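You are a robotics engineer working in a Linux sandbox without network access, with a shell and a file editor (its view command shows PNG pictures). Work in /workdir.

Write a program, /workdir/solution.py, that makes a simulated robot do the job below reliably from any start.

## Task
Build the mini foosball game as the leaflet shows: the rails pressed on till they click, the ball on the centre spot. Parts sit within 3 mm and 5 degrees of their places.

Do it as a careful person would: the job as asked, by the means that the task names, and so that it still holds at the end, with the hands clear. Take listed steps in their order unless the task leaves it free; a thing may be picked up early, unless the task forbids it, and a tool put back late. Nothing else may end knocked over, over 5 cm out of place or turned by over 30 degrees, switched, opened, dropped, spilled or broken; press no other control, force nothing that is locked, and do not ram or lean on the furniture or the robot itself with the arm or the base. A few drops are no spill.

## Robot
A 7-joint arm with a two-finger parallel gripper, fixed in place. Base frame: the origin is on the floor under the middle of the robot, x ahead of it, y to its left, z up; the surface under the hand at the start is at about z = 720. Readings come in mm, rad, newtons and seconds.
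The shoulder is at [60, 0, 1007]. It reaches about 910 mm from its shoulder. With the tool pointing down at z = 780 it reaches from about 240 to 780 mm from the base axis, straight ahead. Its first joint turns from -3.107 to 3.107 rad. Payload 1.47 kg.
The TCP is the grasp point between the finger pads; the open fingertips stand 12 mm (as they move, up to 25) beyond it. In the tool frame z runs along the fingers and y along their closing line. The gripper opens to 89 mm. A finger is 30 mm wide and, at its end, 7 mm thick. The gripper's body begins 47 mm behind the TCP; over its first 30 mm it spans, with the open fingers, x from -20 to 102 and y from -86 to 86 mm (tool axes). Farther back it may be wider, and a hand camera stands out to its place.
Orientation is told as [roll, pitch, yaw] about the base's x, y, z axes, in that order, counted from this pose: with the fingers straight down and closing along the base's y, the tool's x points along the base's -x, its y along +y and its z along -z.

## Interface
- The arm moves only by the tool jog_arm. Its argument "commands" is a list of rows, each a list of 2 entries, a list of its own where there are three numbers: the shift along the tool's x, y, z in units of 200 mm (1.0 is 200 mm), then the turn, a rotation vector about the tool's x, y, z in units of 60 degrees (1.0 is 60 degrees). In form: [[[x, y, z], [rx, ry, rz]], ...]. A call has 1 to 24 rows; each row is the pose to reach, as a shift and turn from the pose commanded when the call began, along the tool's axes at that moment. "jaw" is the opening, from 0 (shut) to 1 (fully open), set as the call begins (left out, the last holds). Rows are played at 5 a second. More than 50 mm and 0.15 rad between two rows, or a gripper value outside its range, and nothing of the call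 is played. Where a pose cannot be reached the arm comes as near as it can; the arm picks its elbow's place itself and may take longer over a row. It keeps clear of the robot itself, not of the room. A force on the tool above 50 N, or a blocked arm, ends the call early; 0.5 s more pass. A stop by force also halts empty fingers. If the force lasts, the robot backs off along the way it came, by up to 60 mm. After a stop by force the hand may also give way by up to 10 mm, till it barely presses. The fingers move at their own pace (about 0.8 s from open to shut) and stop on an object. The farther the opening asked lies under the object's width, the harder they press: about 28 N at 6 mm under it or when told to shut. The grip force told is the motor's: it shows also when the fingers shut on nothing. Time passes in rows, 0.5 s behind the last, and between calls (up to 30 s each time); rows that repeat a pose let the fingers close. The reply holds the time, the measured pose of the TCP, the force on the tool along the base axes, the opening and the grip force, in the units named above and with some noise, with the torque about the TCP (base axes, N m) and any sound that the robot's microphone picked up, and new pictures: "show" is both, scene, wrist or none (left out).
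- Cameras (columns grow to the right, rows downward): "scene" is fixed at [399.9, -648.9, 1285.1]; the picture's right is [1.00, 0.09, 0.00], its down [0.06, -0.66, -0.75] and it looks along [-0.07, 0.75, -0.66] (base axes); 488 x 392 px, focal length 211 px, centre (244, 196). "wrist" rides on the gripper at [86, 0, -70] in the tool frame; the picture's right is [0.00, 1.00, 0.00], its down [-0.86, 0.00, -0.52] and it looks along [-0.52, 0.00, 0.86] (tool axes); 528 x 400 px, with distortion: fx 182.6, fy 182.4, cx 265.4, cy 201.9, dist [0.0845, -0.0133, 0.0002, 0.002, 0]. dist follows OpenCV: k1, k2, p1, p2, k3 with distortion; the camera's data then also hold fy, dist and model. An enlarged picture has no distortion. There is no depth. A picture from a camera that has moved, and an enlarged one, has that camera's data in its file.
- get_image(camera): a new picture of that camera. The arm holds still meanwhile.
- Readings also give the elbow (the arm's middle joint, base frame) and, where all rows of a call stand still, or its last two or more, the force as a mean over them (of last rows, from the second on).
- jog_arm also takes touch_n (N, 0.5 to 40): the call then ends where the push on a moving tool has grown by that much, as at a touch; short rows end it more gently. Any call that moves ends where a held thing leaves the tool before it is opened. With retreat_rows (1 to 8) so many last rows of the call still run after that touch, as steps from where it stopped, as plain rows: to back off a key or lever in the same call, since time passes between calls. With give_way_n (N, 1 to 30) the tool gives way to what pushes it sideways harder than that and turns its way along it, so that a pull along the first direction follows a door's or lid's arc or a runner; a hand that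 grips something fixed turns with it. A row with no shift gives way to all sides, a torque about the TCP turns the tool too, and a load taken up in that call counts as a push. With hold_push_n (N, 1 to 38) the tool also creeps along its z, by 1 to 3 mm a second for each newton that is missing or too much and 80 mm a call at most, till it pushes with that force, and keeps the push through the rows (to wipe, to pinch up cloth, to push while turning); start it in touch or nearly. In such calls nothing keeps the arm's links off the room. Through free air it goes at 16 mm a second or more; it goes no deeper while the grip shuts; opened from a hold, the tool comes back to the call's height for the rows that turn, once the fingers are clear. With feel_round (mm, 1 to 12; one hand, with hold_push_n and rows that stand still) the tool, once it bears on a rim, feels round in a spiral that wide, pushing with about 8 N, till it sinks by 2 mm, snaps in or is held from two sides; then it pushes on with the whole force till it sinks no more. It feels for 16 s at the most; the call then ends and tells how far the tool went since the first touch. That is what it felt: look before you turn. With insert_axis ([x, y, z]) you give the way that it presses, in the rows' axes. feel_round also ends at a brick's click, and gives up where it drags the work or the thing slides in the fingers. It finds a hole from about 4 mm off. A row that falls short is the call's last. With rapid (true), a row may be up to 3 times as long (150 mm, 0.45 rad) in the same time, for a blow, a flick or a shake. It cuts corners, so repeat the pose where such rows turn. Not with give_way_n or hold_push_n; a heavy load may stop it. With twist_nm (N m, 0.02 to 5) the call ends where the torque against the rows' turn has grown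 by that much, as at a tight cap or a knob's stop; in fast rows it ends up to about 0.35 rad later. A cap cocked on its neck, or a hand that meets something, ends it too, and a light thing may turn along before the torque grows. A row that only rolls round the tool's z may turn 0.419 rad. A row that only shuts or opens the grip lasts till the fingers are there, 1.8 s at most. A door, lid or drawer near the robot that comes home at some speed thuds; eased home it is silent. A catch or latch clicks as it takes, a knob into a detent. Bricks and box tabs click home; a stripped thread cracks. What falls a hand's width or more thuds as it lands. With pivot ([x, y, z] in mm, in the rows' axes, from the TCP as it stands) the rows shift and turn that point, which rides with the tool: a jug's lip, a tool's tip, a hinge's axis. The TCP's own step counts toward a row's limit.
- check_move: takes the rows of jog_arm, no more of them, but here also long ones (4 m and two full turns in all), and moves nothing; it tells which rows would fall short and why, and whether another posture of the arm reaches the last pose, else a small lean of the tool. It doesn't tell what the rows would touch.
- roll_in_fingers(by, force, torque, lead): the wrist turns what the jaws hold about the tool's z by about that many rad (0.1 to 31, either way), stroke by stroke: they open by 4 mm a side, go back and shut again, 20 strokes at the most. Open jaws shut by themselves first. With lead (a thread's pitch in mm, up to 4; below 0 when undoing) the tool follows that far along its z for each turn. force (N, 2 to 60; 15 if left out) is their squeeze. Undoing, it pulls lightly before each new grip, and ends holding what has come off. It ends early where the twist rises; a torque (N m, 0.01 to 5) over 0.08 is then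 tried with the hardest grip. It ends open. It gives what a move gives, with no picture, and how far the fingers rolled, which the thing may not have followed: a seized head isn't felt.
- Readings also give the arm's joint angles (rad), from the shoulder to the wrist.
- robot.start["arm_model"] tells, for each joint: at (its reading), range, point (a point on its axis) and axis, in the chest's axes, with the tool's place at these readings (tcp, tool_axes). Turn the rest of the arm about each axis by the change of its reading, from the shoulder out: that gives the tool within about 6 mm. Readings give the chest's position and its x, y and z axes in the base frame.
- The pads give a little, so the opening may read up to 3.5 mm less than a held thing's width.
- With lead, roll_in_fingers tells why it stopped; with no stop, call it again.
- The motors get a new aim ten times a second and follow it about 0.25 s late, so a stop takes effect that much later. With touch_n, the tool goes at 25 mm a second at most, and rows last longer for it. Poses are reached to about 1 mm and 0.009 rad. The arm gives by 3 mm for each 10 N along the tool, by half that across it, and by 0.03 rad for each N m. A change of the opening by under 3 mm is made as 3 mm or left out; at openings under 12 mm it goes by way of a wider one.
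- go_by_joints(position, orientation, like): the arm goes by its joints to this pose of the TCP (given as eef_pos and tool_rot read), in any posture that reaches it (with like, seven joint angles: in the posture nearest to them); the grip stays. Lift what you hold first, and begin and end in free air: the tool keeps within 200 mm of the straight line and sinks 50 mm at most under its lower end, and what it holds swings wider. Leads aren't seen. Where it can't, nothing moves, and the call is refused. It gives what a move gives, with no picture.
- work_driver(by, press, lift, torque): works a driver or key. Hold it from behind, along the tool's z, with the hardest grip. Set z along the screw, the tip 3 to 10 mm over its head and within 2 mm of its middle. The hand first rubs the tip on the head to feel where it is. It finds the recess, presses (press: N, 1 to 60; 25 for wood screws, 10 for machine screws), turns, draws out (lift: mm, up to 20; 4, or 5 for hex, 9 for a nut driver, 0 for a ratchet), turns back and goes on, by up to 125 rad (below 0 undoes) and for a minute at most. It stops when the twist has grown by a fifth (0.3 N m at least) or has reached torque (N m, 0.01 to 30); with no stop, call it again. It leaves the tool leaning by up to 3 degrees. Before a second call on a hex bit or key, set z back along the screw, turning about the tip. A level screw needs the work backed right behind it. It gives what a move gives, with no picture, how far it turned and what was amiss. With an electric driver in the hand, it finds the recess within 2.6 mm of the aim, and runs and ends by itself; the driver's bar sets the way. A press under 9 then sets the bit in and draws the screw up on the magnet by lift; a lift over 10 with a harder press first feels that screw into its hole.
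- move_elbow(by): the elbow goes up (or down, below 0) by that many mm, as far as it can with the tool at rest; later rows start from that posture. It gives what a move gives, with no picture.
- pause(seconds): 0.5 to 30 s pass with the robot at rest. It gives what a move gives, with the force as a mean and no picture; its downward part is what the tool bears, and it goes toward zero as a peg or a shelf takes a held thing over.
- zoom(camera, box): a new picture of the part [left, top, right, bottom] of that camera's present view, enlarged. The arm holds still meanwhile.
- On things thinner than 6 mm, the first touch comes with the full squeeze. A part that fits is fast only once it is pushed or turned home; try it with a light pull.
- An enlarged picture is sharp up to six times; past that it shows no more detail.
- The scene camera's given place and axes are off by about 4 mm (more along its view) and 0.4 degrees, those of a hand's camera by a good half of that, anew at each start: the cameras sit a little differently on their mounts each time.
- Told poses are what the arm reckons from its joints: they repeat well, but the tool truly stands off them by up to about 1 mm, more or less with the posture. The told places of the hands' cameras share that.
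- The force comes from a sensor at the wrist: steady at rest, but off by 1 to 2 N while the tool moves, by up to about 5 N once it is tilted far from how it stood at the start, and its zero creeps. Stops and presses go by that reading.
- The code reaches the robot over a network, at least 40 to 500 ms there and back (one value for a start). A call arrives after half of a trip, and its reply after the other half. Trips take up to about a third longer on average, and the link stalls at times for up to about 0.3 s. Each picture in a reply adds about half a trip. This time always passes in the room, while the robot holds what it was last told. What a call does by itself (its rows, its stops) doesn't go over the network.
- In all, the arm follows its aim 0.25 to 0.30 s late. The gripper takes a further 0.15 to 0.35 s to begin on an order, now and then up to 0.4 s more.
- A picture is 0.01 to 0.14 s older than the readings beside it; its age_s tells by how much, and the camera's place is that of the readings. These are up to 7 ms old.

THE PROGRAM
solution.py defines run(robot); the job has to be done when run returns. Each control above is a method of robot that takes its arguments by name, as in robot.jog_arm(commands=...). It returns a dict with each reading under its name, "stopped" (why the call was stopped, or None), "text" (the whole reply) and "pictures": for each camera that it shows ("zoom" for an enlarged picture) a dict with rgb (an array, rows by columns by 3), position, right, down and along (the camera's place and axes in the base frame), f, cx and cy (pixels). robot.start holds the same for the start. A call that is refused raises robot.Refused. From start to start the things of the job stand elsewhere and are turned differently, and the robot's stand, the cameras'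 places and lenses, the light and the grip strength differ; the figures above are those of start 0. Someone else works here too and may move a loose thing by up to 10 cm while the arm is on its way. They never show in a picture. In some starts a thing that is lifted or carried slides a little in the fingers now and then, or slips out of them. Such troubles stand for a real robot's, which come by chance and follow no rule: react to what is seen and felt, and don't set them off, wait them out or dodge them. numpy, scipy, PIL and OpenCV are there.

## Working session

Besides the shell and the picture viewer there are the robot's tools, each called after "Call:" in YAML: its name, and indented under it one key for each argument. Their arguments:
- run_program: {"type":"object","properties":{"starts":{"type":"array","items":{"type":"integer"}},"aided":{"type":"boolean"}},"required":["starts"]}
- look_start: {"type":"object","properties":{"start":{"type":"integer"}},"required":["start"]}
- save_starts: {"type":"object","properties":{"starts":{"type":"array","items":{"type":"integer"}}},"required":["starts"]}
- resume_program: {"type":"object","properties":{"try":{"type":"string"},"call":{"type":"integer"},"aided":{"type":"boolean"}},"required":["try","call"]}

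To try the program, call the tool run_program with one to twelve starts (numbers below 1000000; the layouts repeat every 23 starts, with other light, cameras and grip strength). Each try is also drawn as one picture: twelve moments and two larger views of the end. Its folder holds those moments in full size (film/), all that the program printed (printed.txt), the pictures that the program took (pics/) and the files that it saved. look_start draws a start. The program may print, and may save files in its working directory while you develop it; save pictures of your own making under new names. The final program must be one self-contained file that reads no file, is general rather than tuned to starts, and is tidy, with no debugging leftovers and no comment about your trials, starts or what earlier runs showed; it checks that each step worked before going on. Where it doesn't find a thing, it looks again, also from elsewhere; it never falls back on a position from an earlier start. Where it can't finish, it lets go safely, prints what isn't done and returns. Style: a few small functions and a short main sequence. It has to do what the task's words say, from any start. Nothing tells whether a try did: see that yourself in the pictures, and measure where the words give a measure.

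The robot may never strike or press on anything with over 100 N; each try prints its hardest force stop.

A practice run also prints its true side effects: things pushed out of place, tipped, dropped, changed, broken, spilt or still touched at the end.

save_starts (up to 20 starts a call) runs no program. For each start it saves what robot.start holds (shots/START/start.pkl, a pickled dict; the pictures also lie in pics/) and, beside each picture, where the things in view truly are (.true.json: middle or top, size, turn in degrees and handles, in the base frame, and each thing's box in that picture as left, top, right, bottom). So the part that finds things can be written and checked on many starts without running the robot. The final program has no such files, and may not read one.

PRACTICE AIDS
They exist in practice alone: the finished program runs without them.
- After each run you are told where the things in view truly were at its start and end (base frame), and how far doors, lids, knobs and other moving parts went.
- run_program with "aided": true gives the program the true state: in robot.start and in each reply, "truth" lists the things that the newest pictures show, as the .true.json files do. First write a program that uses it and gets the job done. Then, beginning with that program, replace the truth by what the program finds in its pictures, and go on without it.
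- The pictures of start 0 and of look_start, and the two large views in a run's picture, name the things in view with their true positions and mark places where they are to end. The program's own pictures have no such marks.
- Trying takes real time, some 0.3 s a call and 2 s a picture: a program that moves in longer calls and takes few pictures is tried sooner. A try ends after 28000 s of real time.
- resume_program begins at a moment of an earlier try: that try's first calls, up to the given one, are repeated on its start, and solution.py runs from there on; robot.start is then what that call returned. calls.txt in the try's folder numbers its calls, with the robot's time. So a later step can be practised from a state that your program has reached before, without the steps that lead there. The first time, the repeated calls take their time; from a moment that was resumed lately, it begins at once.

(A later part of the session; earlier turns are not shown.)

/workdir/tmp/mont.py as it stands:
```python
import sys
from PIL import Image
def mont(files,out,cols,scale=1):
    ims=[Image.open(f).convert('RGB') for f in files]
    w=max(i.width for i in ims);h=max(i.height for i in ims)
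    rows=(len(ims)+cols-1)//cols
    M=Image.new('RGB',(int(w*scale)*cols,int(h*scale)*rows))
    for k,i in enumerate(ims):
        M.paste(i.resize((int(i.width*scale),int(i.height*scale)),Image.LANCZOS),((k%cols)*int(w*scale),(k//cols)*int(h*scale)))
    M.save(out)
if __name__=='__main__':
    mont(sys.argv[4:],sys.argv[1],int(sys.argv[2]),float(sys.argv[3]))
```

View /workdir/tmp/a.png

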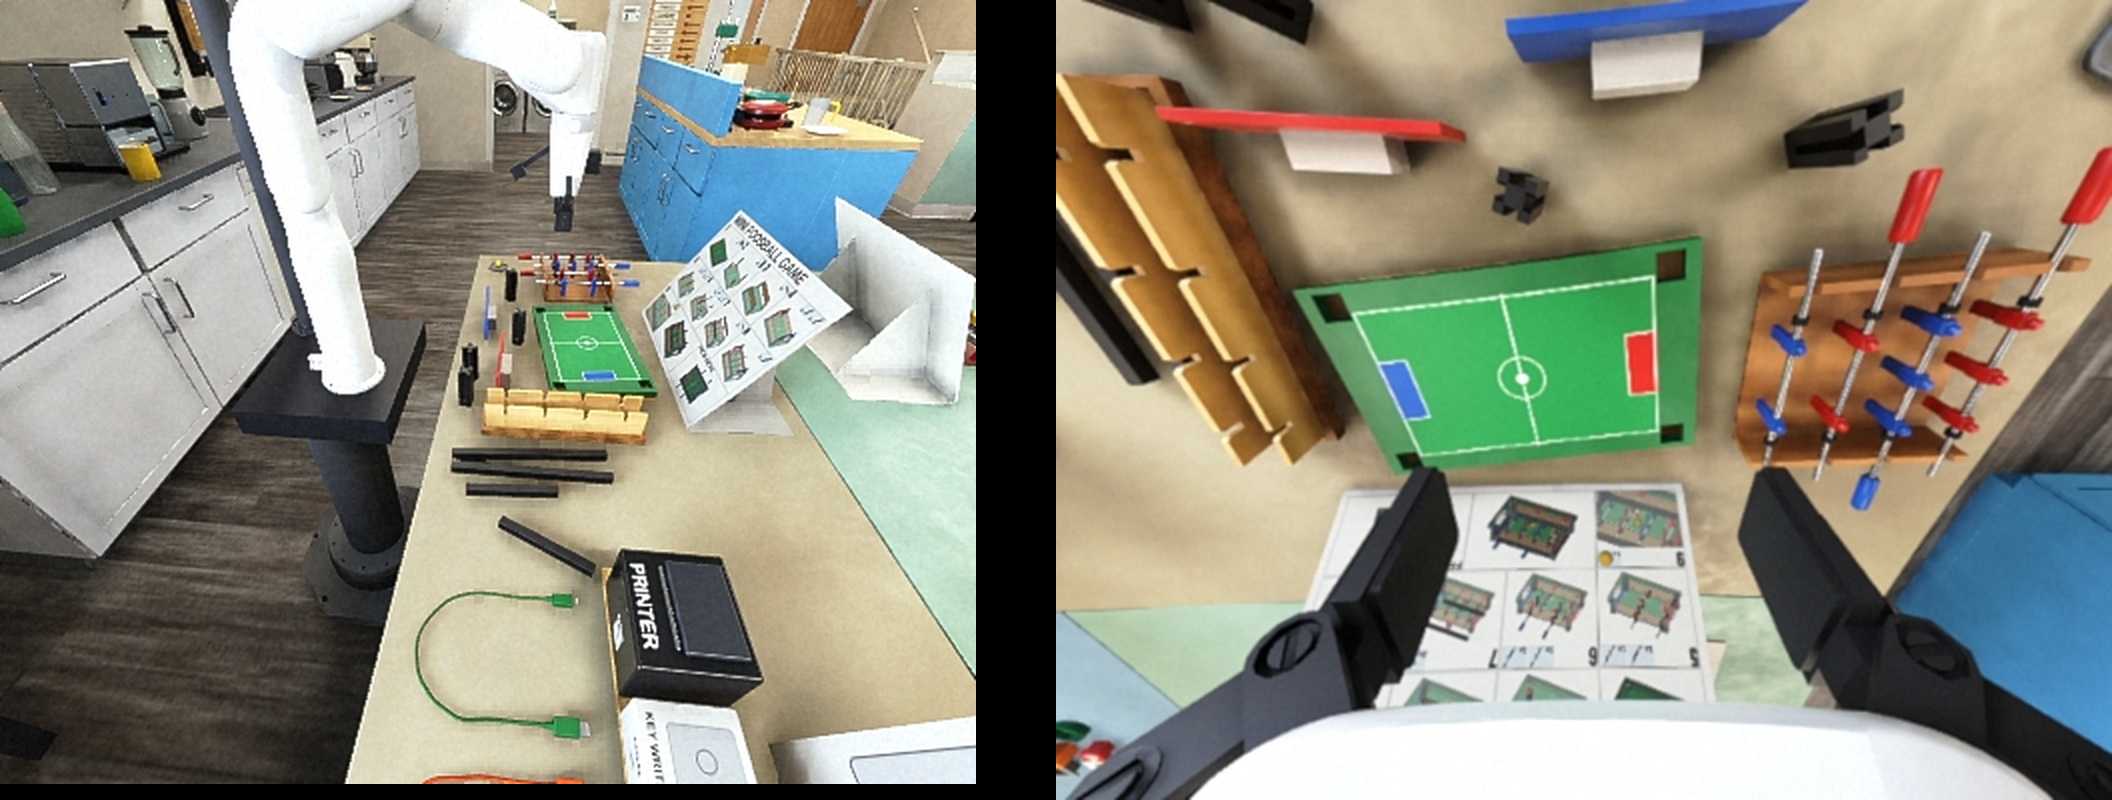

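View /workdir/tmp/b.png

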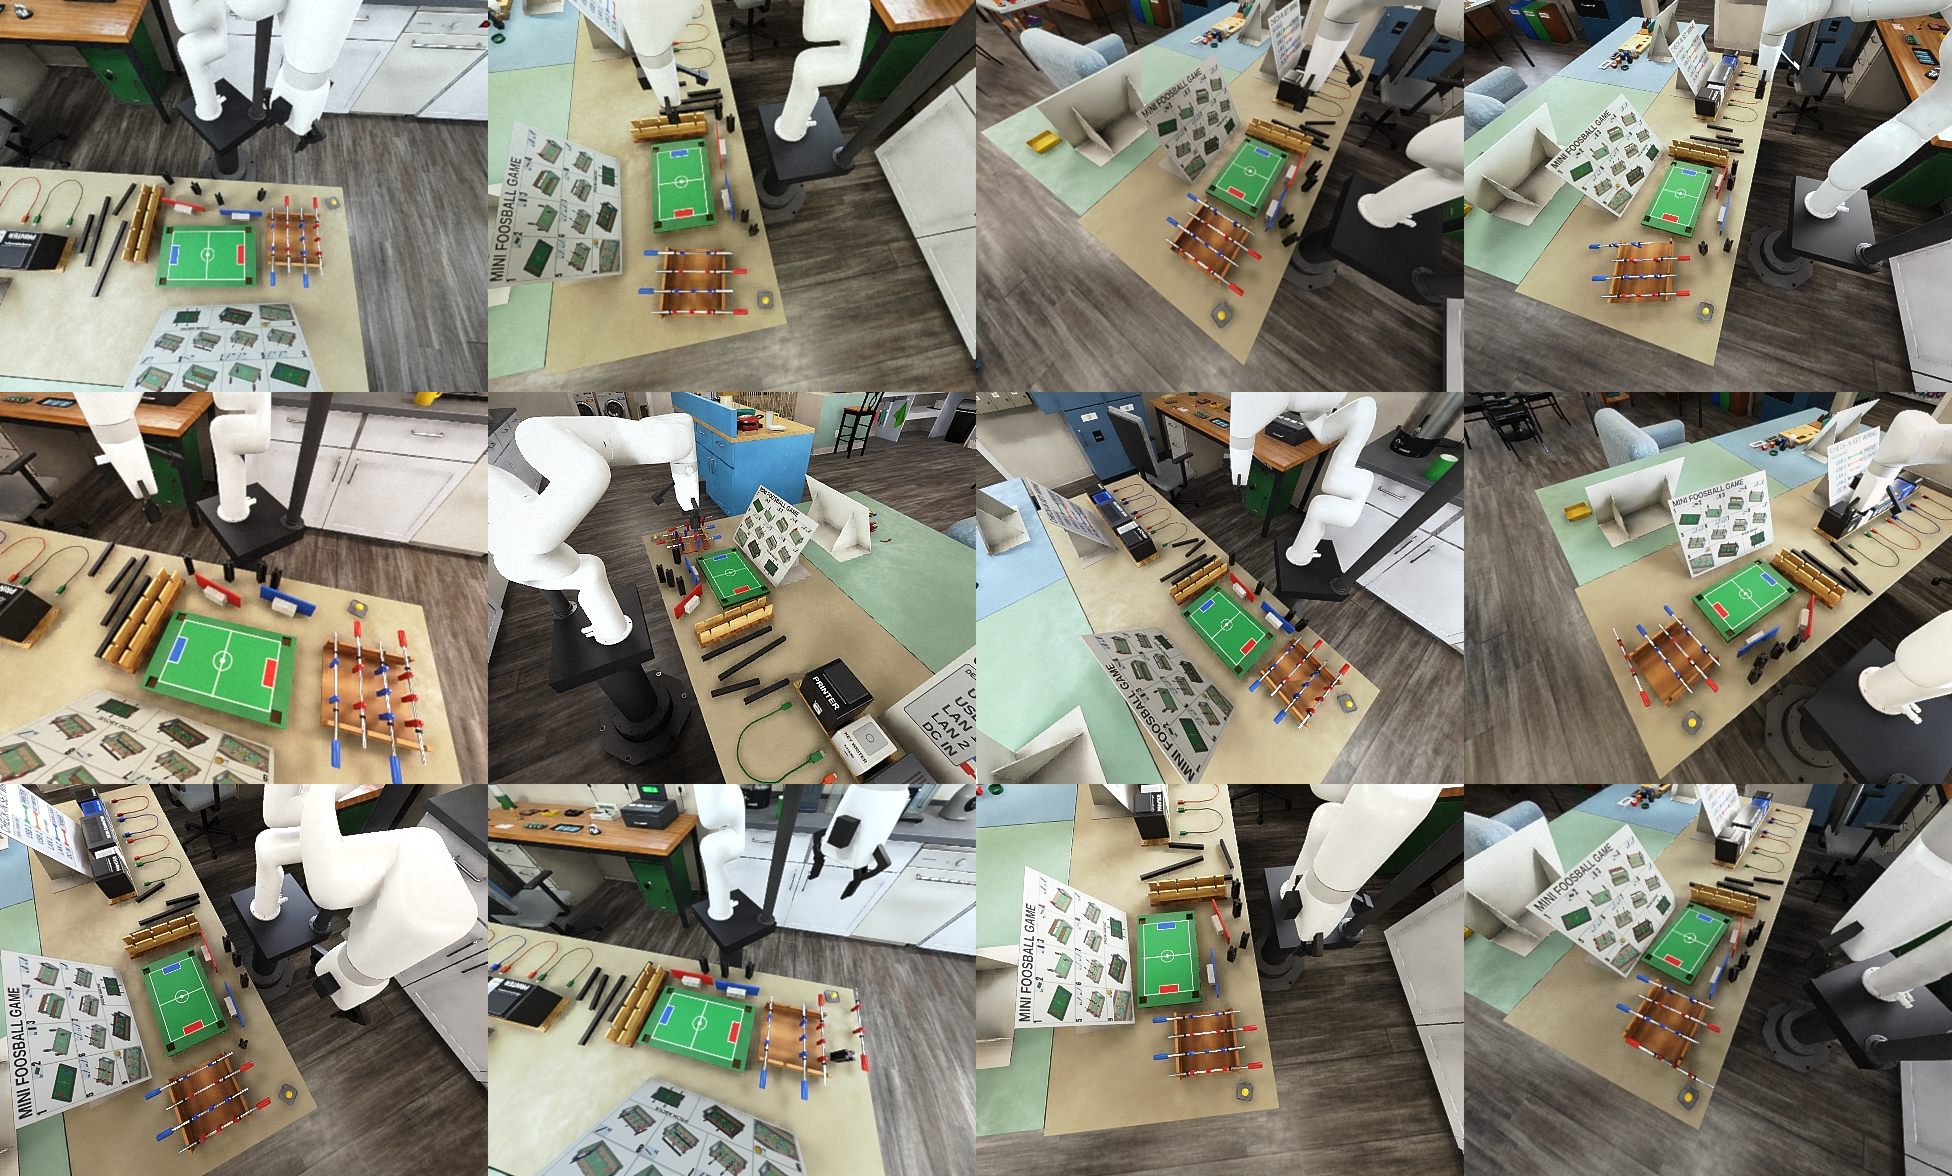

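View /workdir/tmp/c.png

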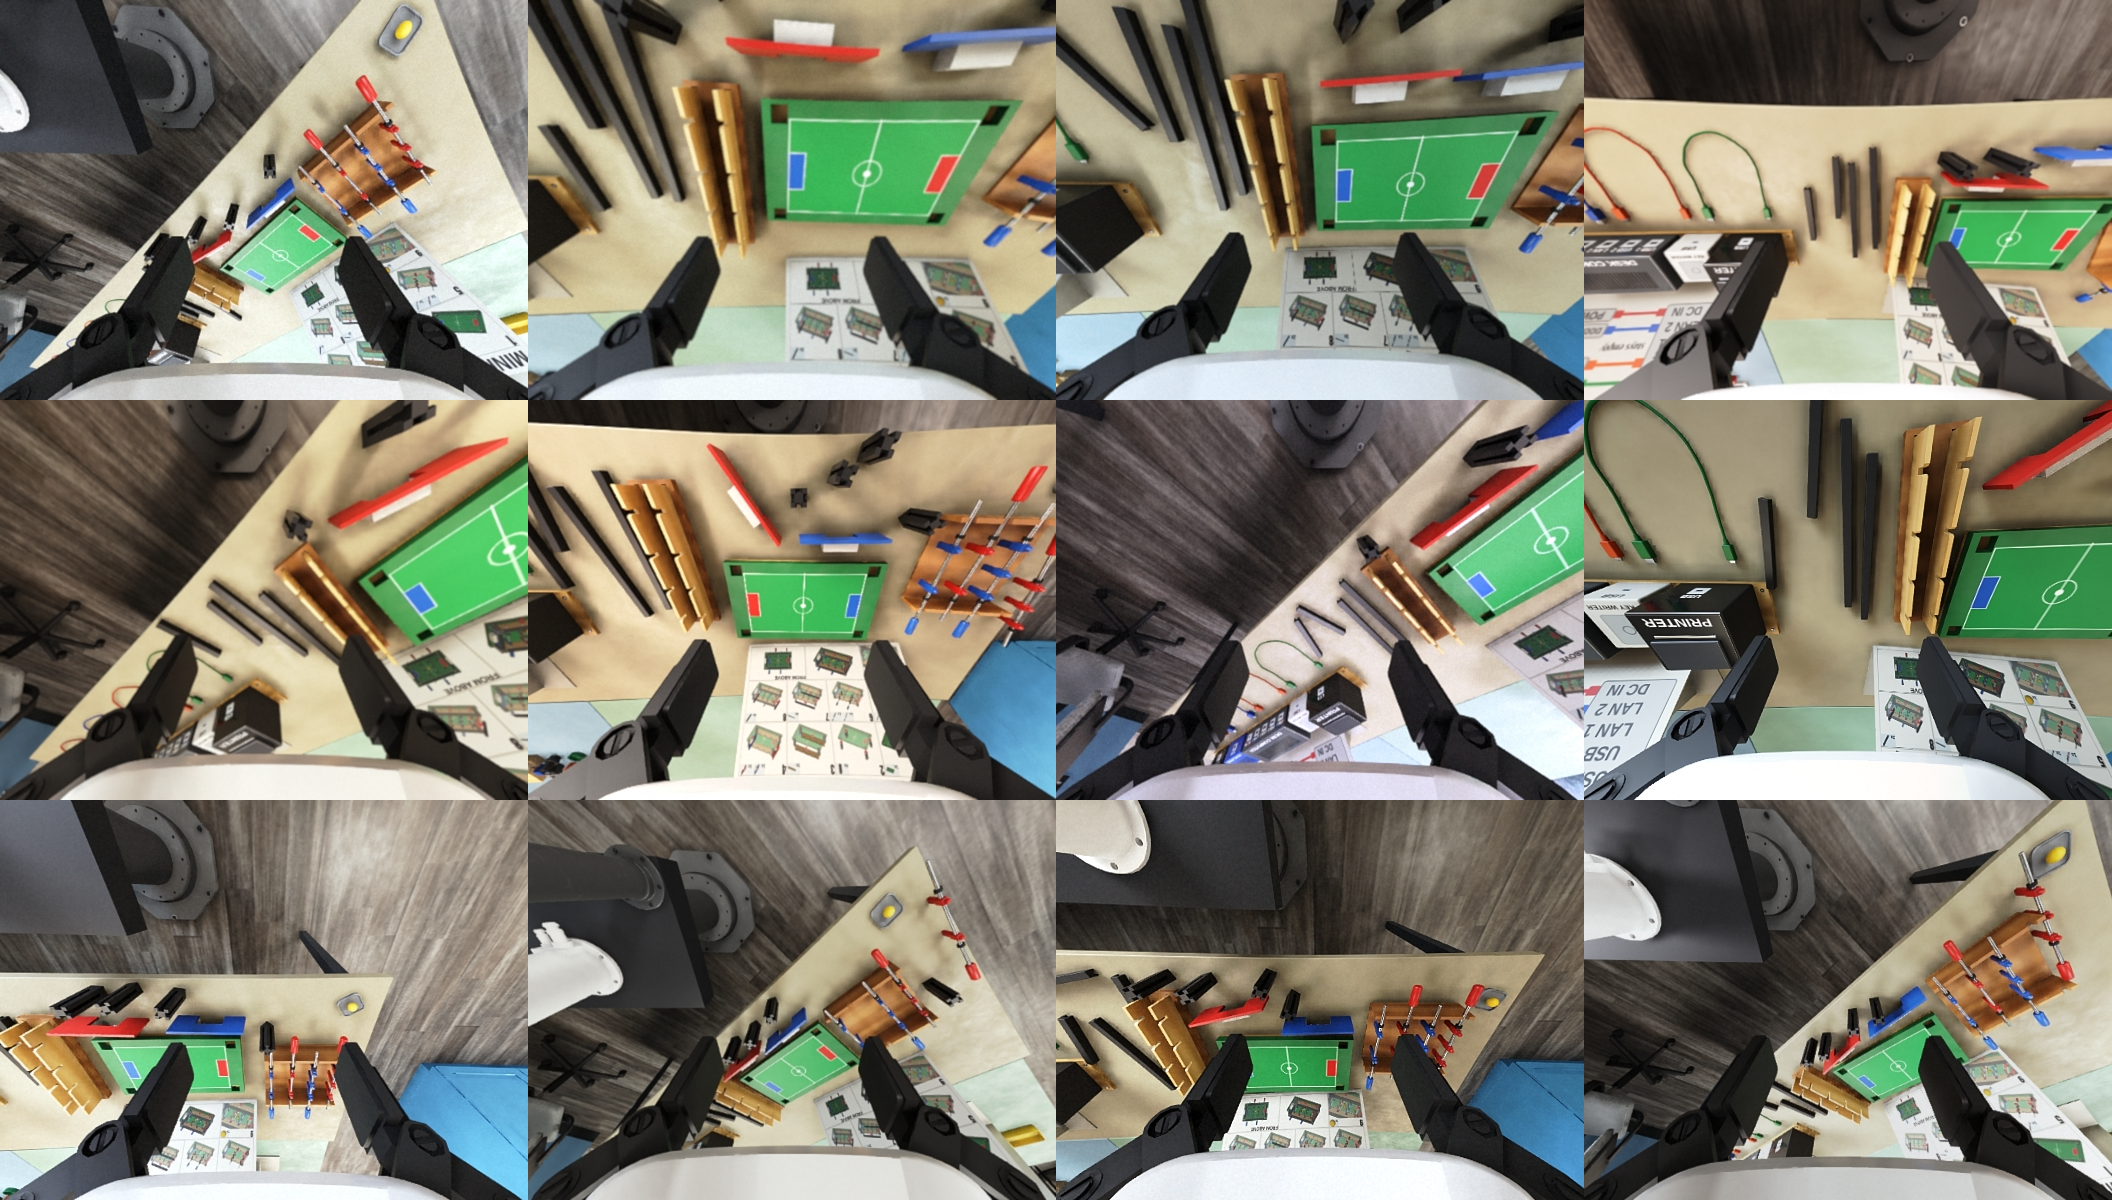

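```bash
cd /workdir; cat > tmp/truth.py <<'E'
import json,pickle
for s in range(23):
    d=pickle.load(open(f'shots/{s}/start.pkl','rb'))
    T={}
    for c in ('scene','wrist'):
        for t in json.load(open(f'shots/{s}/pics/000_{c}.true.json'))['things']:
            T[(t['name'],tuple(t['centre']))]=t
    print('==',s,d['eef_pos'],d['tool_rot'],d['chest position'],'J',d['joint angles'],'scene',d['pictures']['scene']['position'],d['pictures']['scene']['f'],'wf',d['pictures']['wrist']['f'],d['pictures']['wrist']['rgb'].shape)
    print('  ','; '.join(f"{t['name'].replace('-player rod','').replace(' goal wall','G').replace('corner post','P').replace('side wall','SW').replace(' rail','R')} {[int(x) for x in t['centre']]} {int(t['yaw'])}"+(f" tilt{t['tilt']}" if t['tilt'] else '') for t in T.values()))
E
python3 tmp/truth.py
```

```text
== 0 [467.3, 223.3, 998.9] [0.0, 0.0, 0.0] [0.0, -0.0, 1007.0] J [0.496, -0.035, 0.007, 1.99, 0.0, 1.189, -2.639] scene [ 399.9 -648.9 1285.1] 210.9 wf 182.6 (400, 528, 3)
   game board [551, 156, 732] -83; P [366, 381, 762] -63; P [300, 31, 762] -37; P [394, 175, 762] 71; P [300, -44, 762] -98; SW [485, -69, 754] 1; redG [370, 50, 750] -90; SW [485, -113, 754] 1; blueG [323, 257, 750] -86; red two [522, 452, 758] -86; blue three [561, 509, 758] 94; red three [514, 560, 758] -86; blue two [568, 401, 758] 94; small ball [318, 573, 734] -109; longR [426, -172, 728] 4; shortR [400, -250, 728] 3
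== 1 [125.1, 489.5, 1071.0] [0.0, 0.0, 0.002] [0.1, -0.1, 1007.0] J [1.41, 0.051, 0.028, 1.682, 0.0, 1.408, -1.703] scene [ 399.8  649.7 1445.4] 185.1 wf 182.6 (400, 528, 3)
   game board [470, 533, 732] -41; P [311, 403, 762] -16; P [410, 193, 762] 78; P [177, 497, 762] -176; P [352, 308, 762] 43; SW [562, 295, 754] 45; redG [435, 334, 750] -54; SW [593, 264, 754] 45; blueG [289, 504, 750] -43; red two [203, 664, 758] -44; blue three [195, 732, 758] 136; red three [126, 739, 758] -44; blue two [272, 657, 758] 136; small ball [-28, 704, 734] -25; longR [742, 302, 728] 39; shortR [596, 135, 728] 28
== 2 [475.3, 35.4, 969.1] [0.0, 0.0, 0.0] [0.1, -0.2, 1007.1] J [1.524, -0.658, -1.206, 2.182, -0.635, 1.292, -2.539] scene [ 399.9  499.6 1444.9] 213.9 wf 182.6 (400, 528, 3)
   game board [513, 160, 732] -92; P [316, 331, 762] -13; P [298, 383, 762] 1; P [333, -115, 762] -129; P [296, -44, 762] 119; SW [534, -59, 754] -2; redG [347, 47, 750] 86; SW [533, -103, 754] -2; blueG [364, 255, 750] -90; red two [479, 478, 758] -100; blue three [531, 523, 758] 80; red three [498, 584, 758] -100; blue two [511, 417, 758] 80; small ball [303, 593, 734] -102; longR [441, -175, 728] -3; shortR [375, -257, 728] 0
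== 3 [458.3, -66.3, 977.6] [0.0, 0.0, 0.0] [-0.0, 0.1, 1006.9] J [-1.702, -0.923, 1.159, 2.18, 0.822, 1.487, 2.293] scene [ 400.4  499.5 1285. ] 163.5 wf 182.6 (400, 528, 3)
   game board [521, 94, 732] -88; P [283, 276, 762] 151; P [319, 226, 762] 119; P [304, 41, 762] -153; P [311, -35, 762] 127; SW [506, -124, 754] 3; redG [377, 13, 750] -87; SW [509, -168, 754] 3; blueG [374, 200, 750] -86; red two [474, 379, 758] -90; blue three [517, 433, 758] 90; red three [473, 487, 758] -90; blue two [517, 325, 758] 90; small ball [357, 561, 734] -107; longR [415, -219, 728] 1; shortR [378, -300, 728] 179
== 4 [408.6, -268.5, 1025.9] [0.0, 0.0, 0.0] [0.1, -0.1, 1007.1] J [-0.691, -0.129, 0.033, 2.012, 0.005, 1.26, 2.482] scene [ 400.2  499.4 1445. ] 191.1 wf 182.6 (400, 528, 3)
   game board [636, 109, 732] -90; P [471, 314, 762] -119; P [389, 280, 762] -101; P [438, 9, 762] 73; P [442, -78, 762] -3; SW [631, -111, 754] 0; redG [488, 2, 750] -93; SW [631, -155, 754] 0; blueG [438, 158, 750] -89; red two [634, 402, 758] -72; blue three [658, 466, 758] 108; red three [600, 504, 758] -72; blue two [755, 385, 758] 103 tilt18; small ball [410, 494, 734] -90; longR [552, -212, 728] 5; shortR [511, -297, 728] 1
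== 5 [364.3, 144.2, 966.4] [0.0, -0.002, 0.005] [0.1, -0.1, 1006.9] J [1.093, -0.548, -0.569, 2.468, -0.311, 1.164, -2.426] scene [ 399.7  649.4 1285. ] 217.0 wf 182.6 (400, 528, 3)
   game board [367, 496, 732] -44; P [121, 371, 762] 117; P [226, 272, 762] 112; P [142, 326, 762] 168; P [320, 182, 762] 77; SW [470, 299, 754] 42; redG [295, 314, 750] -62; SW [499, 266, 754] 42; blueG [141, 447, 750] -56; red two [114, 692, 758] -44; blue three [105, 761, 758] 136; red three [36, 767, 758] -44; blue two [183, 686, 758] 136; small ball [-48, 560, 734] -64; longR [543, 227, 728] 45; shortR [521, 81, 728] 43
== 6 [404.6, 87.2, 1051.1] [0.0, -0.002, 0.002] [-0.0, 0.0, 1006.9] J [1.201, -0.609, -0.721, 2.19, -0.391, 1.443, -2.515] scene [ 220.3 -649.2 1445.2] 246.7 wf 182.6 (400, 528, 3)
   game board [555, 112, 732] 89; P [276, 206, 762] -11; P [370, 304, 762] -47; P [332, 96, 762] 2; P [305, 161, 762] 70; SW [461, -122, 754] 3; redG [346, 8, 750] -145; SW [463, -166, 754] 3; blueG [410, 180, 750] -90; red two [440, 428, 758] -94; blue three [487, 479, 758] 86; red three [526, 574, 747] -78; blue two [479, 371, 758] 86; longR [439, -221, 728] 4; shortR [444, -405, 728] 1; longR [463, -290, 728] 9
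== 7 [394.3, -20.8, 1046.2] [0.0, 0.002, 0.0] [-0.1, -0.2, 1007.0] J [1.251, -0.946, -0.846, 2.22, -0.656, 1.646, -2.531] scene [ 400.   649.3 1445. ] 178.5 wf 182.6 (400, 528, 3)
   game board [399, 399, 732] -41; P [150, 347, 762] -31; P [108, 381, 762] -24; P [267, 226, 762] -32; P [398, 68, 762] 111; SW [522, 212, 754] 44; redG [351, 228, 750] -47; SW [552, 181, 754] 44; blueG [205, 359, 750] -44; red two [142, 535, 758] -45; blue three [134, 604, 758] 135; red three [65, 611, 758] -45; blue two [210, 527, 758] 135; small ball [-24, 629, 734] -72; longR [578, 122, 728] 45; shortR [596, -18, 728] 57
== 8 [466.3, -260.4, 974.4] [0.0, 0.0, 0.0] [0.1, 0.0, 1007.0] J [-0.527, 0.038, -0.044, 1.974, 0.002, 1.129, 2.569] scene [ 220.6  499.5 1445. ] 230.6 wf 182.6 (400, 528, 3)
   game board [539, 102, 732] -89; P [318, 237, 762] 87; P [297, 281, 762] -7; P [300, 110, 762] 79; P [313, 173, 762] -135; SW [463, -120, 754] 5; redG [343, 2, 750] -55; SW [467, -164, 754] 5; blueG [382, 194, 750] -94; red two [461, 410, 758] -83; blue three [497, 469, 758] 97; red three [540, 559, 747] -92; blue two [510, 362, 758] 97; small ball [306, 489, 734] -76; longR [475, -229, 728] 1; shortR [343, -306, 728] -9
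== 9 [179.7, 453.2, 1014.3] [0.0, 0.0, 0.002] [-0.1, 0.0, 1007.1] J [1.302, -0.03, 0.01, 1.937, 0.0, 1.232, -1.831] scene [ 399.8  499.6 1444.9] 205.1 wf 182.6 (400, 528, 3)
   game board [505, 218, 732] -91; P [379, 457, 762] 48; P [284, 266, 762] -99; P [273, 176, 762] -81; P [279, 103, 762] 177; SW [487, -26, 754] -2; redG [362, 98, 750] -93; SW [486, -70, 754] -2; blueG [361, 325, 750] -92; red two [512, 521, 758] -89; blue three [555, 576, 758] 91; red three [511, 629, 758] -89; blue two [556, 468, 758] 91; small ball [316, 646, 734] -56; longR [477, -119, 728] 0; shortR [357, -209, 728] -6
== 10 [-9.2, 439.7, 1069.5] [0.002, 0.0, 0.002] [-0.1, -0.2, 1006.9] J [1.698, -0.117, 0.026, 1.876, 0.003, 1.382, -1.419] scene [ 399.6  649.5 1285. ] 163.5 wf 182.6 (400, 528, 3)
   game board [408, 461, 732] -46; P [103, 774, 762] -138; P [233, 334, 762] -146; P [290, 272, 762] -159; P [156, 389, 762] -70; SW [534, 296, 754] 45; redG [359, 296, 750] -45; SW [565, 265, 754] 45; blueG [241, 428, 750] -43; red two [-27, 745, 747] 132; blue three [174, 693, 758] 135; red three [105, 700, 758] -45; blue two [250, 616, 758] 135; small ball [-57, 628, 734] -39; longR [567, 199, 728] 41; shortR [677, 142, 728] 59
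== 11 [217.4, 293.1, 1019.4] [0.0, 0.0, 0.003] [0.1, -0.2, 1006.9] J [1.096, -0.497, -0.016, 2.358, -0.007, 1.281, -2.059] scene [ 400.   499.7 1444.9] 212.7 wf 182.6 (400, 528, 3)
   game board [560, 202, 732] -90; P [289, 182, 762] -114; P [338, 229, 762] -125; P [297, 54, 762] 16; P [292, -28, 762] -71; SW [471, -33, 754] 0; redG [371, 97, 750] -75; SW [471, -77, 754] 0; blueG [413, 285, 750] -88; red two [429, 478, 758] -90; blue three [472, 532, 758] 90; red three [429, 586, 758] -90; blue two [472, 424, 758] 90; small ball [349, 660, 734] -106; longR [425, -116, 728] 0; shortR [301, -231, 728] 102
== 12 [114.5, 399.5, 1054.3] [0.0, -0.002, 0.0] [-0.0, -0.0, 1007.1] J [1.433, -0.257, 0.003, 2.058, 0.0, 1.34, -1.705] scene [  50.5  649.9 1285.4] 172.8 wf 182.6 (400, 528, 3)
   game board [486, 548, 732] -50; P [271, 464, 762] -77; P [409, 292, 762] -134; P [304, 410, 762] -170; P [386, 336, 762] 96; SW [610, 360, 754] 48; redG [422, 384, 750] -38; SW [642, 331, 754] 48; blueG [293, 516, 750] -45; red two [212, 676, 758] -45; blue three [204, 745, 758] 135; red three [93, 744, 747] 133; blue two [281, 669, 758] 135; small ball [-4, 721, 734] -60; longR [722, 340, 728] 48; shortR [739, 208, 728] 49
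== 13 [448.0, 178.0, 976.3] [0.0, 0.0, 0.0] [0.1, -0.1, 1007.0] J [1.182, -0.195, -0.707, 2.171, -0.141, 1.124, -2.597] scene [ 399.6  649.5 1445.1] 182.8 wf 182.6 (400, 528, 3)
   game board [408, 473, 732] -45; P [122, 401, 762] -15; P [335, 222, 762] -17; P [288, 245, 762] 42; P [409, 131, 762] -29; SW [525, 288, 754] 45; redG [372, 300, 750] -35; SW [556, 257, 754] 45; blueG [208, 416, 750] -41; red two [186, 644, 758] -43; blue three [175, 712, 758] 137; red three [107, 718, 758] -43; blue two [255, 639, 758] 137; longR [589, 204, 728] 41; shortR [588, 83, 728] 45; longR [595, 138, 728] 43
== 14 [229.8, 313.9, 1053.2] [0.0, 0.0, 0.0] [-0.1, 0.1, 1007.0] J [1.086, -0.415, -0.009, 2.197, -0.003, 1.358, -2.065] scene [ 399.7  499.7 1444.4] 219.9 wf 182.6 (400, 528, 3)
   game board [363, 439, 732] -50; P [121, 360, 762] -36; P [201, 248, 762] -115; P [327, 178, 762] 124; P [265, 206, 762] -41; SW [496, 266, 754] 42; redG [321, 263, 750] -41; SW [525, 233, 754] 42; blueG [187, 382, 750] -37; red two [106, 570, 758] -45; blue three [98, 639, 758] 135; red three [30, 647, 758] -45; blue two [175, 563, 758] 135; small ball [-83, 620, 734] -48; longR [523, 154, 728] 40; shortR [553, 38, 728] 54
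== 15 [65.6, 493.9, 1042.4] [0.0, 0.0, 0.002] [-0.1, -0.0, 1007.1] J [1.552, 0.051, 0.009, 1.765, 0.0, 1.326, -1.583] scene [ 399.4  499.7 1285. ] 163.5 wf 182.6 (400, 528, 3)
   game board [316, 536, 732] -48; P [-88, 573, 762] -128; P [170, 337, 762] 47; P [8, 530, 762] -62; P [318, 174, 762] -57; SW [439, 339, 754] 42; redG [268, 350, 750] -54; SW [469, 306, 754] 42; blueG [135, 476, 750] -36; red two [72, 671, 758] -45; blue three [65, 740, 758] 135; red three [-4, 748, 758] -45; blue two [141, 663, 758] 135; small ball [-123, 735, 734] -60; longR [488, 246, 728] 43; shortR [544, 124, 728] 60
== 16 [425.6, 50.1, 1048.4] [0.0, 0.0, 0.0] [-0.1, -0.1, 1007.1] J [1.438, -0.782, -0.92, 2.135, -0.595, 1.552, -2.44] scene [ 220.4  499.6 1445. ] 229.6 wf 182.6 (400, 528, 3)
   game board [525, 207, 732] -88; P [358, 504, 762] -75; P [305, 267, 762] -113; P [300, 64, 762] 51; P [315, 130, 762] -44; SW [467, -26, 754] -2; redG [374, 99, 750] -91; SW [465, -70, 754] -2; blueG [378, 340, 750] -86; red two [548, 524, 758] -68; blue three [568, 590, 758] 112; red three [508, 624, 758] -68; blue two [608, 490, 758] 112; small ball [325, 592, 734] -64; longR [419, -118, 728] -1; shortR [394, -223, 728] 0
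== 17 [387.3, -252.9, 1055.0] [0.0, 0.0, -0.002] [0.1, -0.0, 1007.0] J [-0.635, -0.223, -0.021, 2.023, -0.003, 1.34, 2.489] scene [ 220.8  649.4 1445.2] 193.3 wf 182.6 (400, 528, 3)
   game board [516, 46, 732] -88; P [346, 428, 762] 113; P [316, -60, 762] -170; P [287, 156, 762] -80; P [291, -126, 762] -35; SW [473, -181, 754] 1; redG [371, -53, 750] -89; SW [474, -225, 754] 1; blueG [357, 195, 750] -100; red two [511, 384, 758] -103; blue three [566, 427, 758] 77; red three [622, 505, 747] 81; blue two [541, 322, 758] 77; small ball [349, 499, 734] -87; longR [430, -265, 728] 0; shortR [349, -377, 728] -180
== 18 [466.8, 102.1, 1010.2] [0.0, 0.0, 0.0] [0.0, 0.0, 1006.9] J [1.644, -0.602, -1.134, 2.089, -0.552, 1.368, -2.431] scene [ 220.8 -649.6 1445.2] 182.2 wf 182.6 (400, 528, 3)
   game board [512, 4, 732] -87; P [306, 177, 762] 77; P [300, -244, 762] -82; P [292, -165, 762] -158; P [330, 257, 762] -171; SW [484, -228, 754] -1; redG [352, -88, 750] -85; SW [484, -272, 754] -1; blueG [361, 117, 750] -91; red two [490, 326, 758] -94; blue three [537, 377, 758] 86; red three [498, 434, 758] -94; blue two [529, 269, 758] 86; small ball [301, 377, 734] -90; longR [472, -321, 728] -1; shortR [409, -434, 728] 176
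== 19 [215.2, 433.0, 1017.7] [0.0, 0.0, 0.0] [0.0, -0.1, 1006.9] J [1.18, -0.059, 0.045, 1.962, 0.003, 1.239, -1.918] scene [ 399.8  649.5 1284.9] 183.2 wf 182.6 (400, 528, 3)
   game board [365, 447, 732] -51; P [149, 354, 762] -73; P [72, 477, 762] -85; P [266, 216, 762] 84; P [315, 155, 762] 177; SW [493, 251, 754] 47; redG [292, 260, 750] -43; SW [525, 221, 754] 47; blueG [180, 403, 750] -51; red two [126, 639, 758] -59; blue three [135, 707, 758] 121; red three [70, 731, 758] -59; blue two [191, 615, 758] 121; small ball [-80, 612, 734] -65; longR [524, 162, 728] 45; shortR [611, 83, 728] -129
== 20 [360.9, 345.9, 1021.4] [-0.002, 0.0, 0.0] [-0.2, -0.0, 1006.8] J [0.84, -0.065, 0.014, 1.957, 0.002, 1.251, -2.288] scene [ 400.1 -499.  1445.9] 201.0 wf 182.6 (400, 528, 3)
   game board [420, 422, 732] -44; P [70, 424, 762] 97; P [338, 157, 762] -59; P [180, 292, 762] 73; P [458, 64, 762] -93; SW [550, 235, 754] 45; redG [350, 235, 750] -36; SW [581, 203, 754] 45; blueG [200, 384, 750] 119; red two [182, 634, 758] -62; blue three [194, 702, 758] 118; red three [171, 775, 751] 126 tilt10; blue two [245, 607, 758] 118; longR [624, 175, 728] 50; shortR [554, -42, 728] 160; longR [692, 146, 728] 42
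== 21 [-3.7, 373.5, 1048.9] [0.002, 0.002, 0.0] [-0.0, -0.1, 1007.1] J [1.709, -0.342, 0.026, 2.149, 0.01, 1.332, -1.412] scene [  50.2  499.8 1444.9] 203.0 wf 182.6 (400, 528, 3)
   game board [395, 480, 732] -50; P [133, 451, 762] -60; P [248, 322, 762] -166; P [345, 242, 762] -130; P [424, 130, 762] 102; SW [528, 297, 754] 45; redG [353, 300, 750] -44; SW [559, 266, 754] 45; blueG [218, 437, 750] -45; red two [171, 668, 758] -52; blue three [171, 737, 758] 128; red three [143, 828, 747] -40; blue two [238, 652, 758] 128; small ball [-66, 654, 734] -10; longR [579, 228, 728] -134; shortR [618, 84, 728] 37
== 22 [164.1, 455.0, 1051.5] [0.0, 0.002, 0.0] [-0.1, -0.0, 1007.0] J [1.34, -0.044, 0.005, 1.847, 0.002, 1.339, -1.798] scene [ 219.7  649.5 1444.9] 192.8 wf 182.6 (400, 528, 3)
   game board [356, 434, 732] -48; P [122, 501, 762] -38; P [170, 330, 762] 5; P [364, 92, 762] -126; P [58, 516, 762] -25; SW [507, 256, 754] 40; redG [299, 253, 750] -51; SW [536, 223, 754] 40; blueG [183, 402, 750] -45; red two [176, 688, 758] -39; blue three [161, 755, 758] 141; red three [92, 755, 758] -39; blue two [245, 687, 758] 141; longR [522, 136, 728] 46; shortR [549, 38, 728] 47; longR [564, 128, 728] 45
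```

```bash
cd /workdir; cat > tmp/base.py <<'E'
import numpy as np, cv2, pickle, json
from scipy.spatial.transform import Rotation as Rot
R0=np.diag([-1.,1,-1])
def rpy(r,p,y): return Rot.from_euler('xyz',[r,p,y]).as_matrix()@R0
class Arm:
    def __init__(s,robot):
        s.r=robot; s.last=robot.start; s.sync(); s.n=0
    def sync(s):
        s.p=np.array(s.last['eef_pos'],float); s.R=rpy(*s.last['tool_rot'])
    def rows(s,p,R,step=40,astep=0.12):
        d=s.R.T@(np.array(p,float)-s.p); w=Rot.from_matrix(s.R.T@R).as_rotvec()
        n=int(max(1,np.ceil(np.linalg.norm(d)/step),np.ceil(np.linalg.norm(w)/astep)))
        return d,w,n
    def go(s,p,R=None,step=40,astep=0.12,**kw):
        R=s.R if R is None else R
        while True:
            d,w,n=s.rows(p,R,step,astep)
            m=min(n,24)
            rows=[[list(d*k/n/200),list(w*k/n/(np.pi/3))] for k in range(1,m+1)]
            s.last=s.r.jog_arm(commands=rows,**kw)
            s.p=s.p+s.R@d*m/n; s.R=s.R@Rot.from_rotvec(w*m/n).as_matrix()
            if s.last['stopped']:
                print('STOP',s.last['text']); s.sync(); return s.last
            if m==n: return s.last
    def save(s,name,rep):
        for k,p in rep['pictures'].items():
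            cv2.imwrite(f'{name}.png',p['rgb'][...,::-1])
        pickle.dump(rep,open(f'{name}.pkl','wb'))
E
cat tmp/base.py > solution.py; cat >> solution.py <<'E'
def run(robot):
    a=Arm(robot)
    r=a.go([610,130,1020],rpy(0,-0.6,0),show='both'); print(r['text'])
    a.save('leaf',r)
    for i,b in enumerate([[100,0,428,260],[150,30,270,130],[260,30,380,130],[150,120,270,220],[260,120,380,220]]):
        r=robot.zoom(camera='wrist',box=b); a.save(f'z{i}',r)
        if i==0: print(r['text'],{k:v for k,v in r['pictures']['zoom'].items() if k!='rgb'},r['pictures']['zoom']['rgb'].shape, r.get('truth'))
E
```

```text
(no output)
```

Call:
run_program:
  starts: [0]
  aided: true

```text
start 0: the program ran to its end; ended at 6 s after 6 calls; force stops 0; side effects: none; picture: runs/003_start0/film.png
truly, at the start (base frame, mm): game board middle [551.0, 156.0, 732.0], turned -83.0 degrees; corner post middle [366.0, 381.0, 762.0], turned -63.0 degrees; corner post middle [300.0, 31.0, 762.0], turned -37.0 degrees; corner post middle [394.0, 175.0, 762.0], turned 71.0 degrees; corner post middle [300.0, -44.0, 762.0], turned -98.0 degrees; side wall middle [485.0, -69.0, 754.0], turned 1.0 degrees; red goal wall middle [370.0, 50.0, 750.0], turned -90.0 degrees; side wall middle [485.0, -113.0, 754.0], turned 1.0 degrees; blue goal wall middle [323.0, 257.0, 750.0], turned -86.0 degrees; red two-player rod middle [522.0, 452.0, 758.0], turned -86.0 degrees; blue three-player rod middle [561.0, 509.0, 758.0], turned 94.0 degrees; red three-player rod middle [514.0, 560.0, 758.0], turned -86.0 degrees; blue two-player rod middle [568.0, 401.0, 758.0], turned 94.0 degrees; small ball middle [318.0, 573.0, 734.0], turned -109.0 degrees; long rail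 middle [426.0, -172.0, 728.0], turned 4.0 degrees; short rail middle [400.0, -250.0, 728.0], turned 3.0 degrees
truly, at the end (base frame, mm): game board middle [551.0, 156.0, 732.0], turned -83.0 degrees; corner post middle [366.0, 381.0, 762.0], turned -63.0 degrees; corner post middle [300.0, 31.0, 762.0], turned -37.0 degrees; corner post middle [394.0, 175.0, 762.0], turned 71.0 degrees; corner post middle [300.0, -44.0, 762.0], turned -98.0 degrees; side wall middle [485.0, -69.0, 754.0], turned 1.0 degrees; red goal wall middle [370.0, 50.0, 750.0], turned -90.0 degrees; side wall middle [485.0, -113.0, 754.0], turned 1.0 degrees; blue goal wall middle [323.0, 257.0, 750.0], turned -86.0 degrees; red two-player rod middle [522.0, 452.0, 758.0], turned -86.0 degrees; blue three-player rod middle [561.0, 509.0, 758.0], turned 94.0 degrees; red three-player rod middle [514.0, 560.0, 758.0], turned -86.0 degrees; blue two-player rod middle [568.0, 401.0, 758.0], turned 94.0 degrees; long rail middle [426.0, -172.0, 728.0], turned 4.0 degrees; short rail middle [400.0, -250.0, 728.0], turned 3.0 degrees; long rail middle [430.0, -211.0, 728.0], turned 0.0 degrees
9.9, 1030. ]), 'right': array([ 0.0023,  1.    , -0.0036]), 'down': array([0.4141, 0.0022, 0.9103]), 'along': array([ 0.9103, -0.0036, -0.4141]), 'f': 296.6, 'cx': 267.0, 'cy': 305.5, 'age_s': 0.044} (399, 528, 3) [{'name': 'game board', 'centre': [551.0, 156.0, 732.0], 'size': [344.0, 210.0, 24.0], 'yaw': -83.0, 'tilt': 0, 'foot_top_z': [720.0, 744.0]}, {'name': 'corner post', 'centre': [366.0, 381.0, 762.0], 'size': [24.0, 24.0, 84.0], 'yaw': -63.0, 'tilt': 0, 'foot_top_z': [720.0, 804.0]}, {'name': 'corner post', 'centre': [300.0, 31.0, 762.0], 'size': [24.0, 24.0, 84.0], 'yaw': -37.0, 'tilt': 0, 'foot_top_z':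 [720.0, 804.0]}, {'name': 'corner post', 'centre': [394.0, 175.0, 762.0], 'size': [24.0, 24.0, 84.0], 'yaw': 71.0, 'tilt': 0, 'foot_top_z': [720.0, 804.0]}, {'name': 'corner post', 'centre': [300.0, -44.0, 762.0], 'size': [24.0, 24.0, 84.0], 'yaw': -98.0, 'tilt': 0, 'foot_top_z': [720.0, 804.0]}, {'name': 'side wall', 'centre': [485.0, -69.0, 754.0], 'size': [281.0, 6.0, 60.0], 'yaw': 1.0, 'tilt': 0, 'foot_top_z': [724.0, 784.0]}, {'name': 'red goal wall', 'centre': [370.0, 50.0, 750.0], 'size': [161.0, 27.0, 60.0], 'yaw': -90.0, 'tilt': 0, 'foot_top_z': [720.0, 780.0]}, {'name': 'side wall', 'centre': [485.0, -113.0, 754.0], 'size': [281.0, 6.0, 60.0], 'yaw': 1.0, 'tilt': 0, 'foot_top_z': [724.0, 784.0]}, {'name': 'blue goal wall', 'centre': [323.0, 257.0, 750.0], 'size': [161.0, 27.0, 60.0], 'yaw': -86.0, 'tilt': 0, 'foot_top_z': [720.0, 780.0]}, {'name': 'red two-player rod', 'centre': [522.0, 452.0, 758.0], 'size': [16.0, 273.0, 54.0], 'yaw': -86.0, 'tilt': 0, 'foot_top_z': [731.0, 784.0]}, {'name': 'blue three-player rod', 'centre': [561.0, 509.0, 758.0], 'size': [16.0, 273.0, 54.0], 'yaw': 94.0, 'tilt': 0, 'foot_top_z': [731.0, 784.0]}, {'name': 'red three-player rod', 'centre': [514.0, 560.0, 758.0], 'size': [16.0, 273.0, 54.0], 'yaw': -86.0, 'tilt': 0, 'foot_top_z': [731.0, 784.0]}, {'name': 'blue two-player rod', 'centre': [568.0, 401.0, 758.0], 'size': [16.0, 273.0, 54.0], 'yaw': 94.0, 'tilt': 0, 'foot_top_z': [731.0, 784.0]}, {'name': 'long rail', 'centre': [426.0, -172.0, 728.0], 'size': [268.0, 14.0, 16.0], 'yaw': 4.0, 'tilt': 0, 'foot_top_z': [720.0, 736.0]}, {'name': 'short rail', 'centre': [400.0, -250.0, 728.0], 'size': [148.0, 14.0, 16.0], 'yaw': 3.0, 'tilt': 0, 'foot_top_z': [720.0, 736.0]}, {'name': 'long rail', 'centre': [430.0, -211.0, 728.0], 'size':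 [268.0, 14.0, 16.0], 'yaw': 0.0, 'tilt': 0, 'foot_top_z': [720.0, 736.0]}]
```

```bash
cd /workdir; ls -R runs/003_start0 | head -60; cat runs/003_start0/printed.txt | cut -c1-600; cat runs/003_start0/calls.txt; cd runs/003_start0;  python3 ../../tmp/mont.py ../../tmp/a.png 3 1.3 $(find . -name 'leaf.png') $(find . -name 'z?.png'|sort)
```

```text
runs/003_start0:
calls.txt
film
film.png
leaf.pkl
leaf.png
pics
printed.txt
solution.py
z0.pkl
z0.png
z1.pkl
z1.png
z2.pkl
z2.png
z3.pkl
z3.png
z4.pkl
z4.png

runs/003_start0/film:
00_0s.png
01_0s.png
02_0s.png
03_2s.png
04_2s.png
05_2s.png
06_2s.png
07_2s.png
08_2s.png
09_6s.png
10_6s.png
11_6s.png

runs/003_start0/pics:
000_scene.json
000_scene.png
000_wrist.json
000_wrist.png
001_scene.json
001_scene.png
001_wrist.json
001_wrist.png
002_zoom.json
002_zoom.png
003_zoom.json
003_zoom.png
004_zoom.json
004_zoom.png
005_zoom.json
005_zoom.png
006_zoom.json
006_zoom.png
t: 1.9
eef_pos: [609.8, 130.1, 1019.9]
tool_rot: [-0.005, -0.599, 0.002]
force: [2.0, 0.4, 1.2]
wrist_torque: [-0.05, 0.34, -0.02]
gripper_width: 88.8
finger_force: 0.0
joint angles: [0.353, -0.054, -0.096, 2.182, -0.351, 0.456, -2.615]
elbow: [95.9, 8.0, 1302.0]
joints allow a turn about the tool's z of: [5.585, -0.349]
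chest position: [0.0, -0.0, 1007.0]
chest axes: [[1.0, 0.0, 0.0], [0.0, 1.0, 0.0], [0.0, 0.0, 1.0]]
1.62 times; it has an f, cx and cy of its own {'position': array([ 500.1,  129.9, 1030. ]), 'right': array([ 0.0023,  1.    , -0.0036]), 'down': array([0.4141, 0.0022, 0.9103]), 'along': array([ 0.9103, -0.0036, -0.4141]), 'f': 296.6, 'cx': 267.0, 'cy': 305.5, 'age_s': 0.044} (399, 528, 3) [{'name': 'game board', 'centre': [551.0, 156.0, 732.0], 'size': [344.0, 210.0, 24.0], 'yaw': -83.0, 'tilt': 0, 'foot_top_z': [720.0, 744.0]}, {'name': 'corner post', 'centre': [366.0, 381.0, 762.0], 'size': [24.0, 24.0, 84.0], 'yaw': -63.0, 'tilt': 0, 'foot_top_z': [720.0, 804.0]}, {'name': 'corner post', '
1 1.9 s jog_arm
2 2.7 s zoom
3 3.4 s zoom
4 4.0 s zoom
5 4.6 s zoom
6 5.4 s zoom
```

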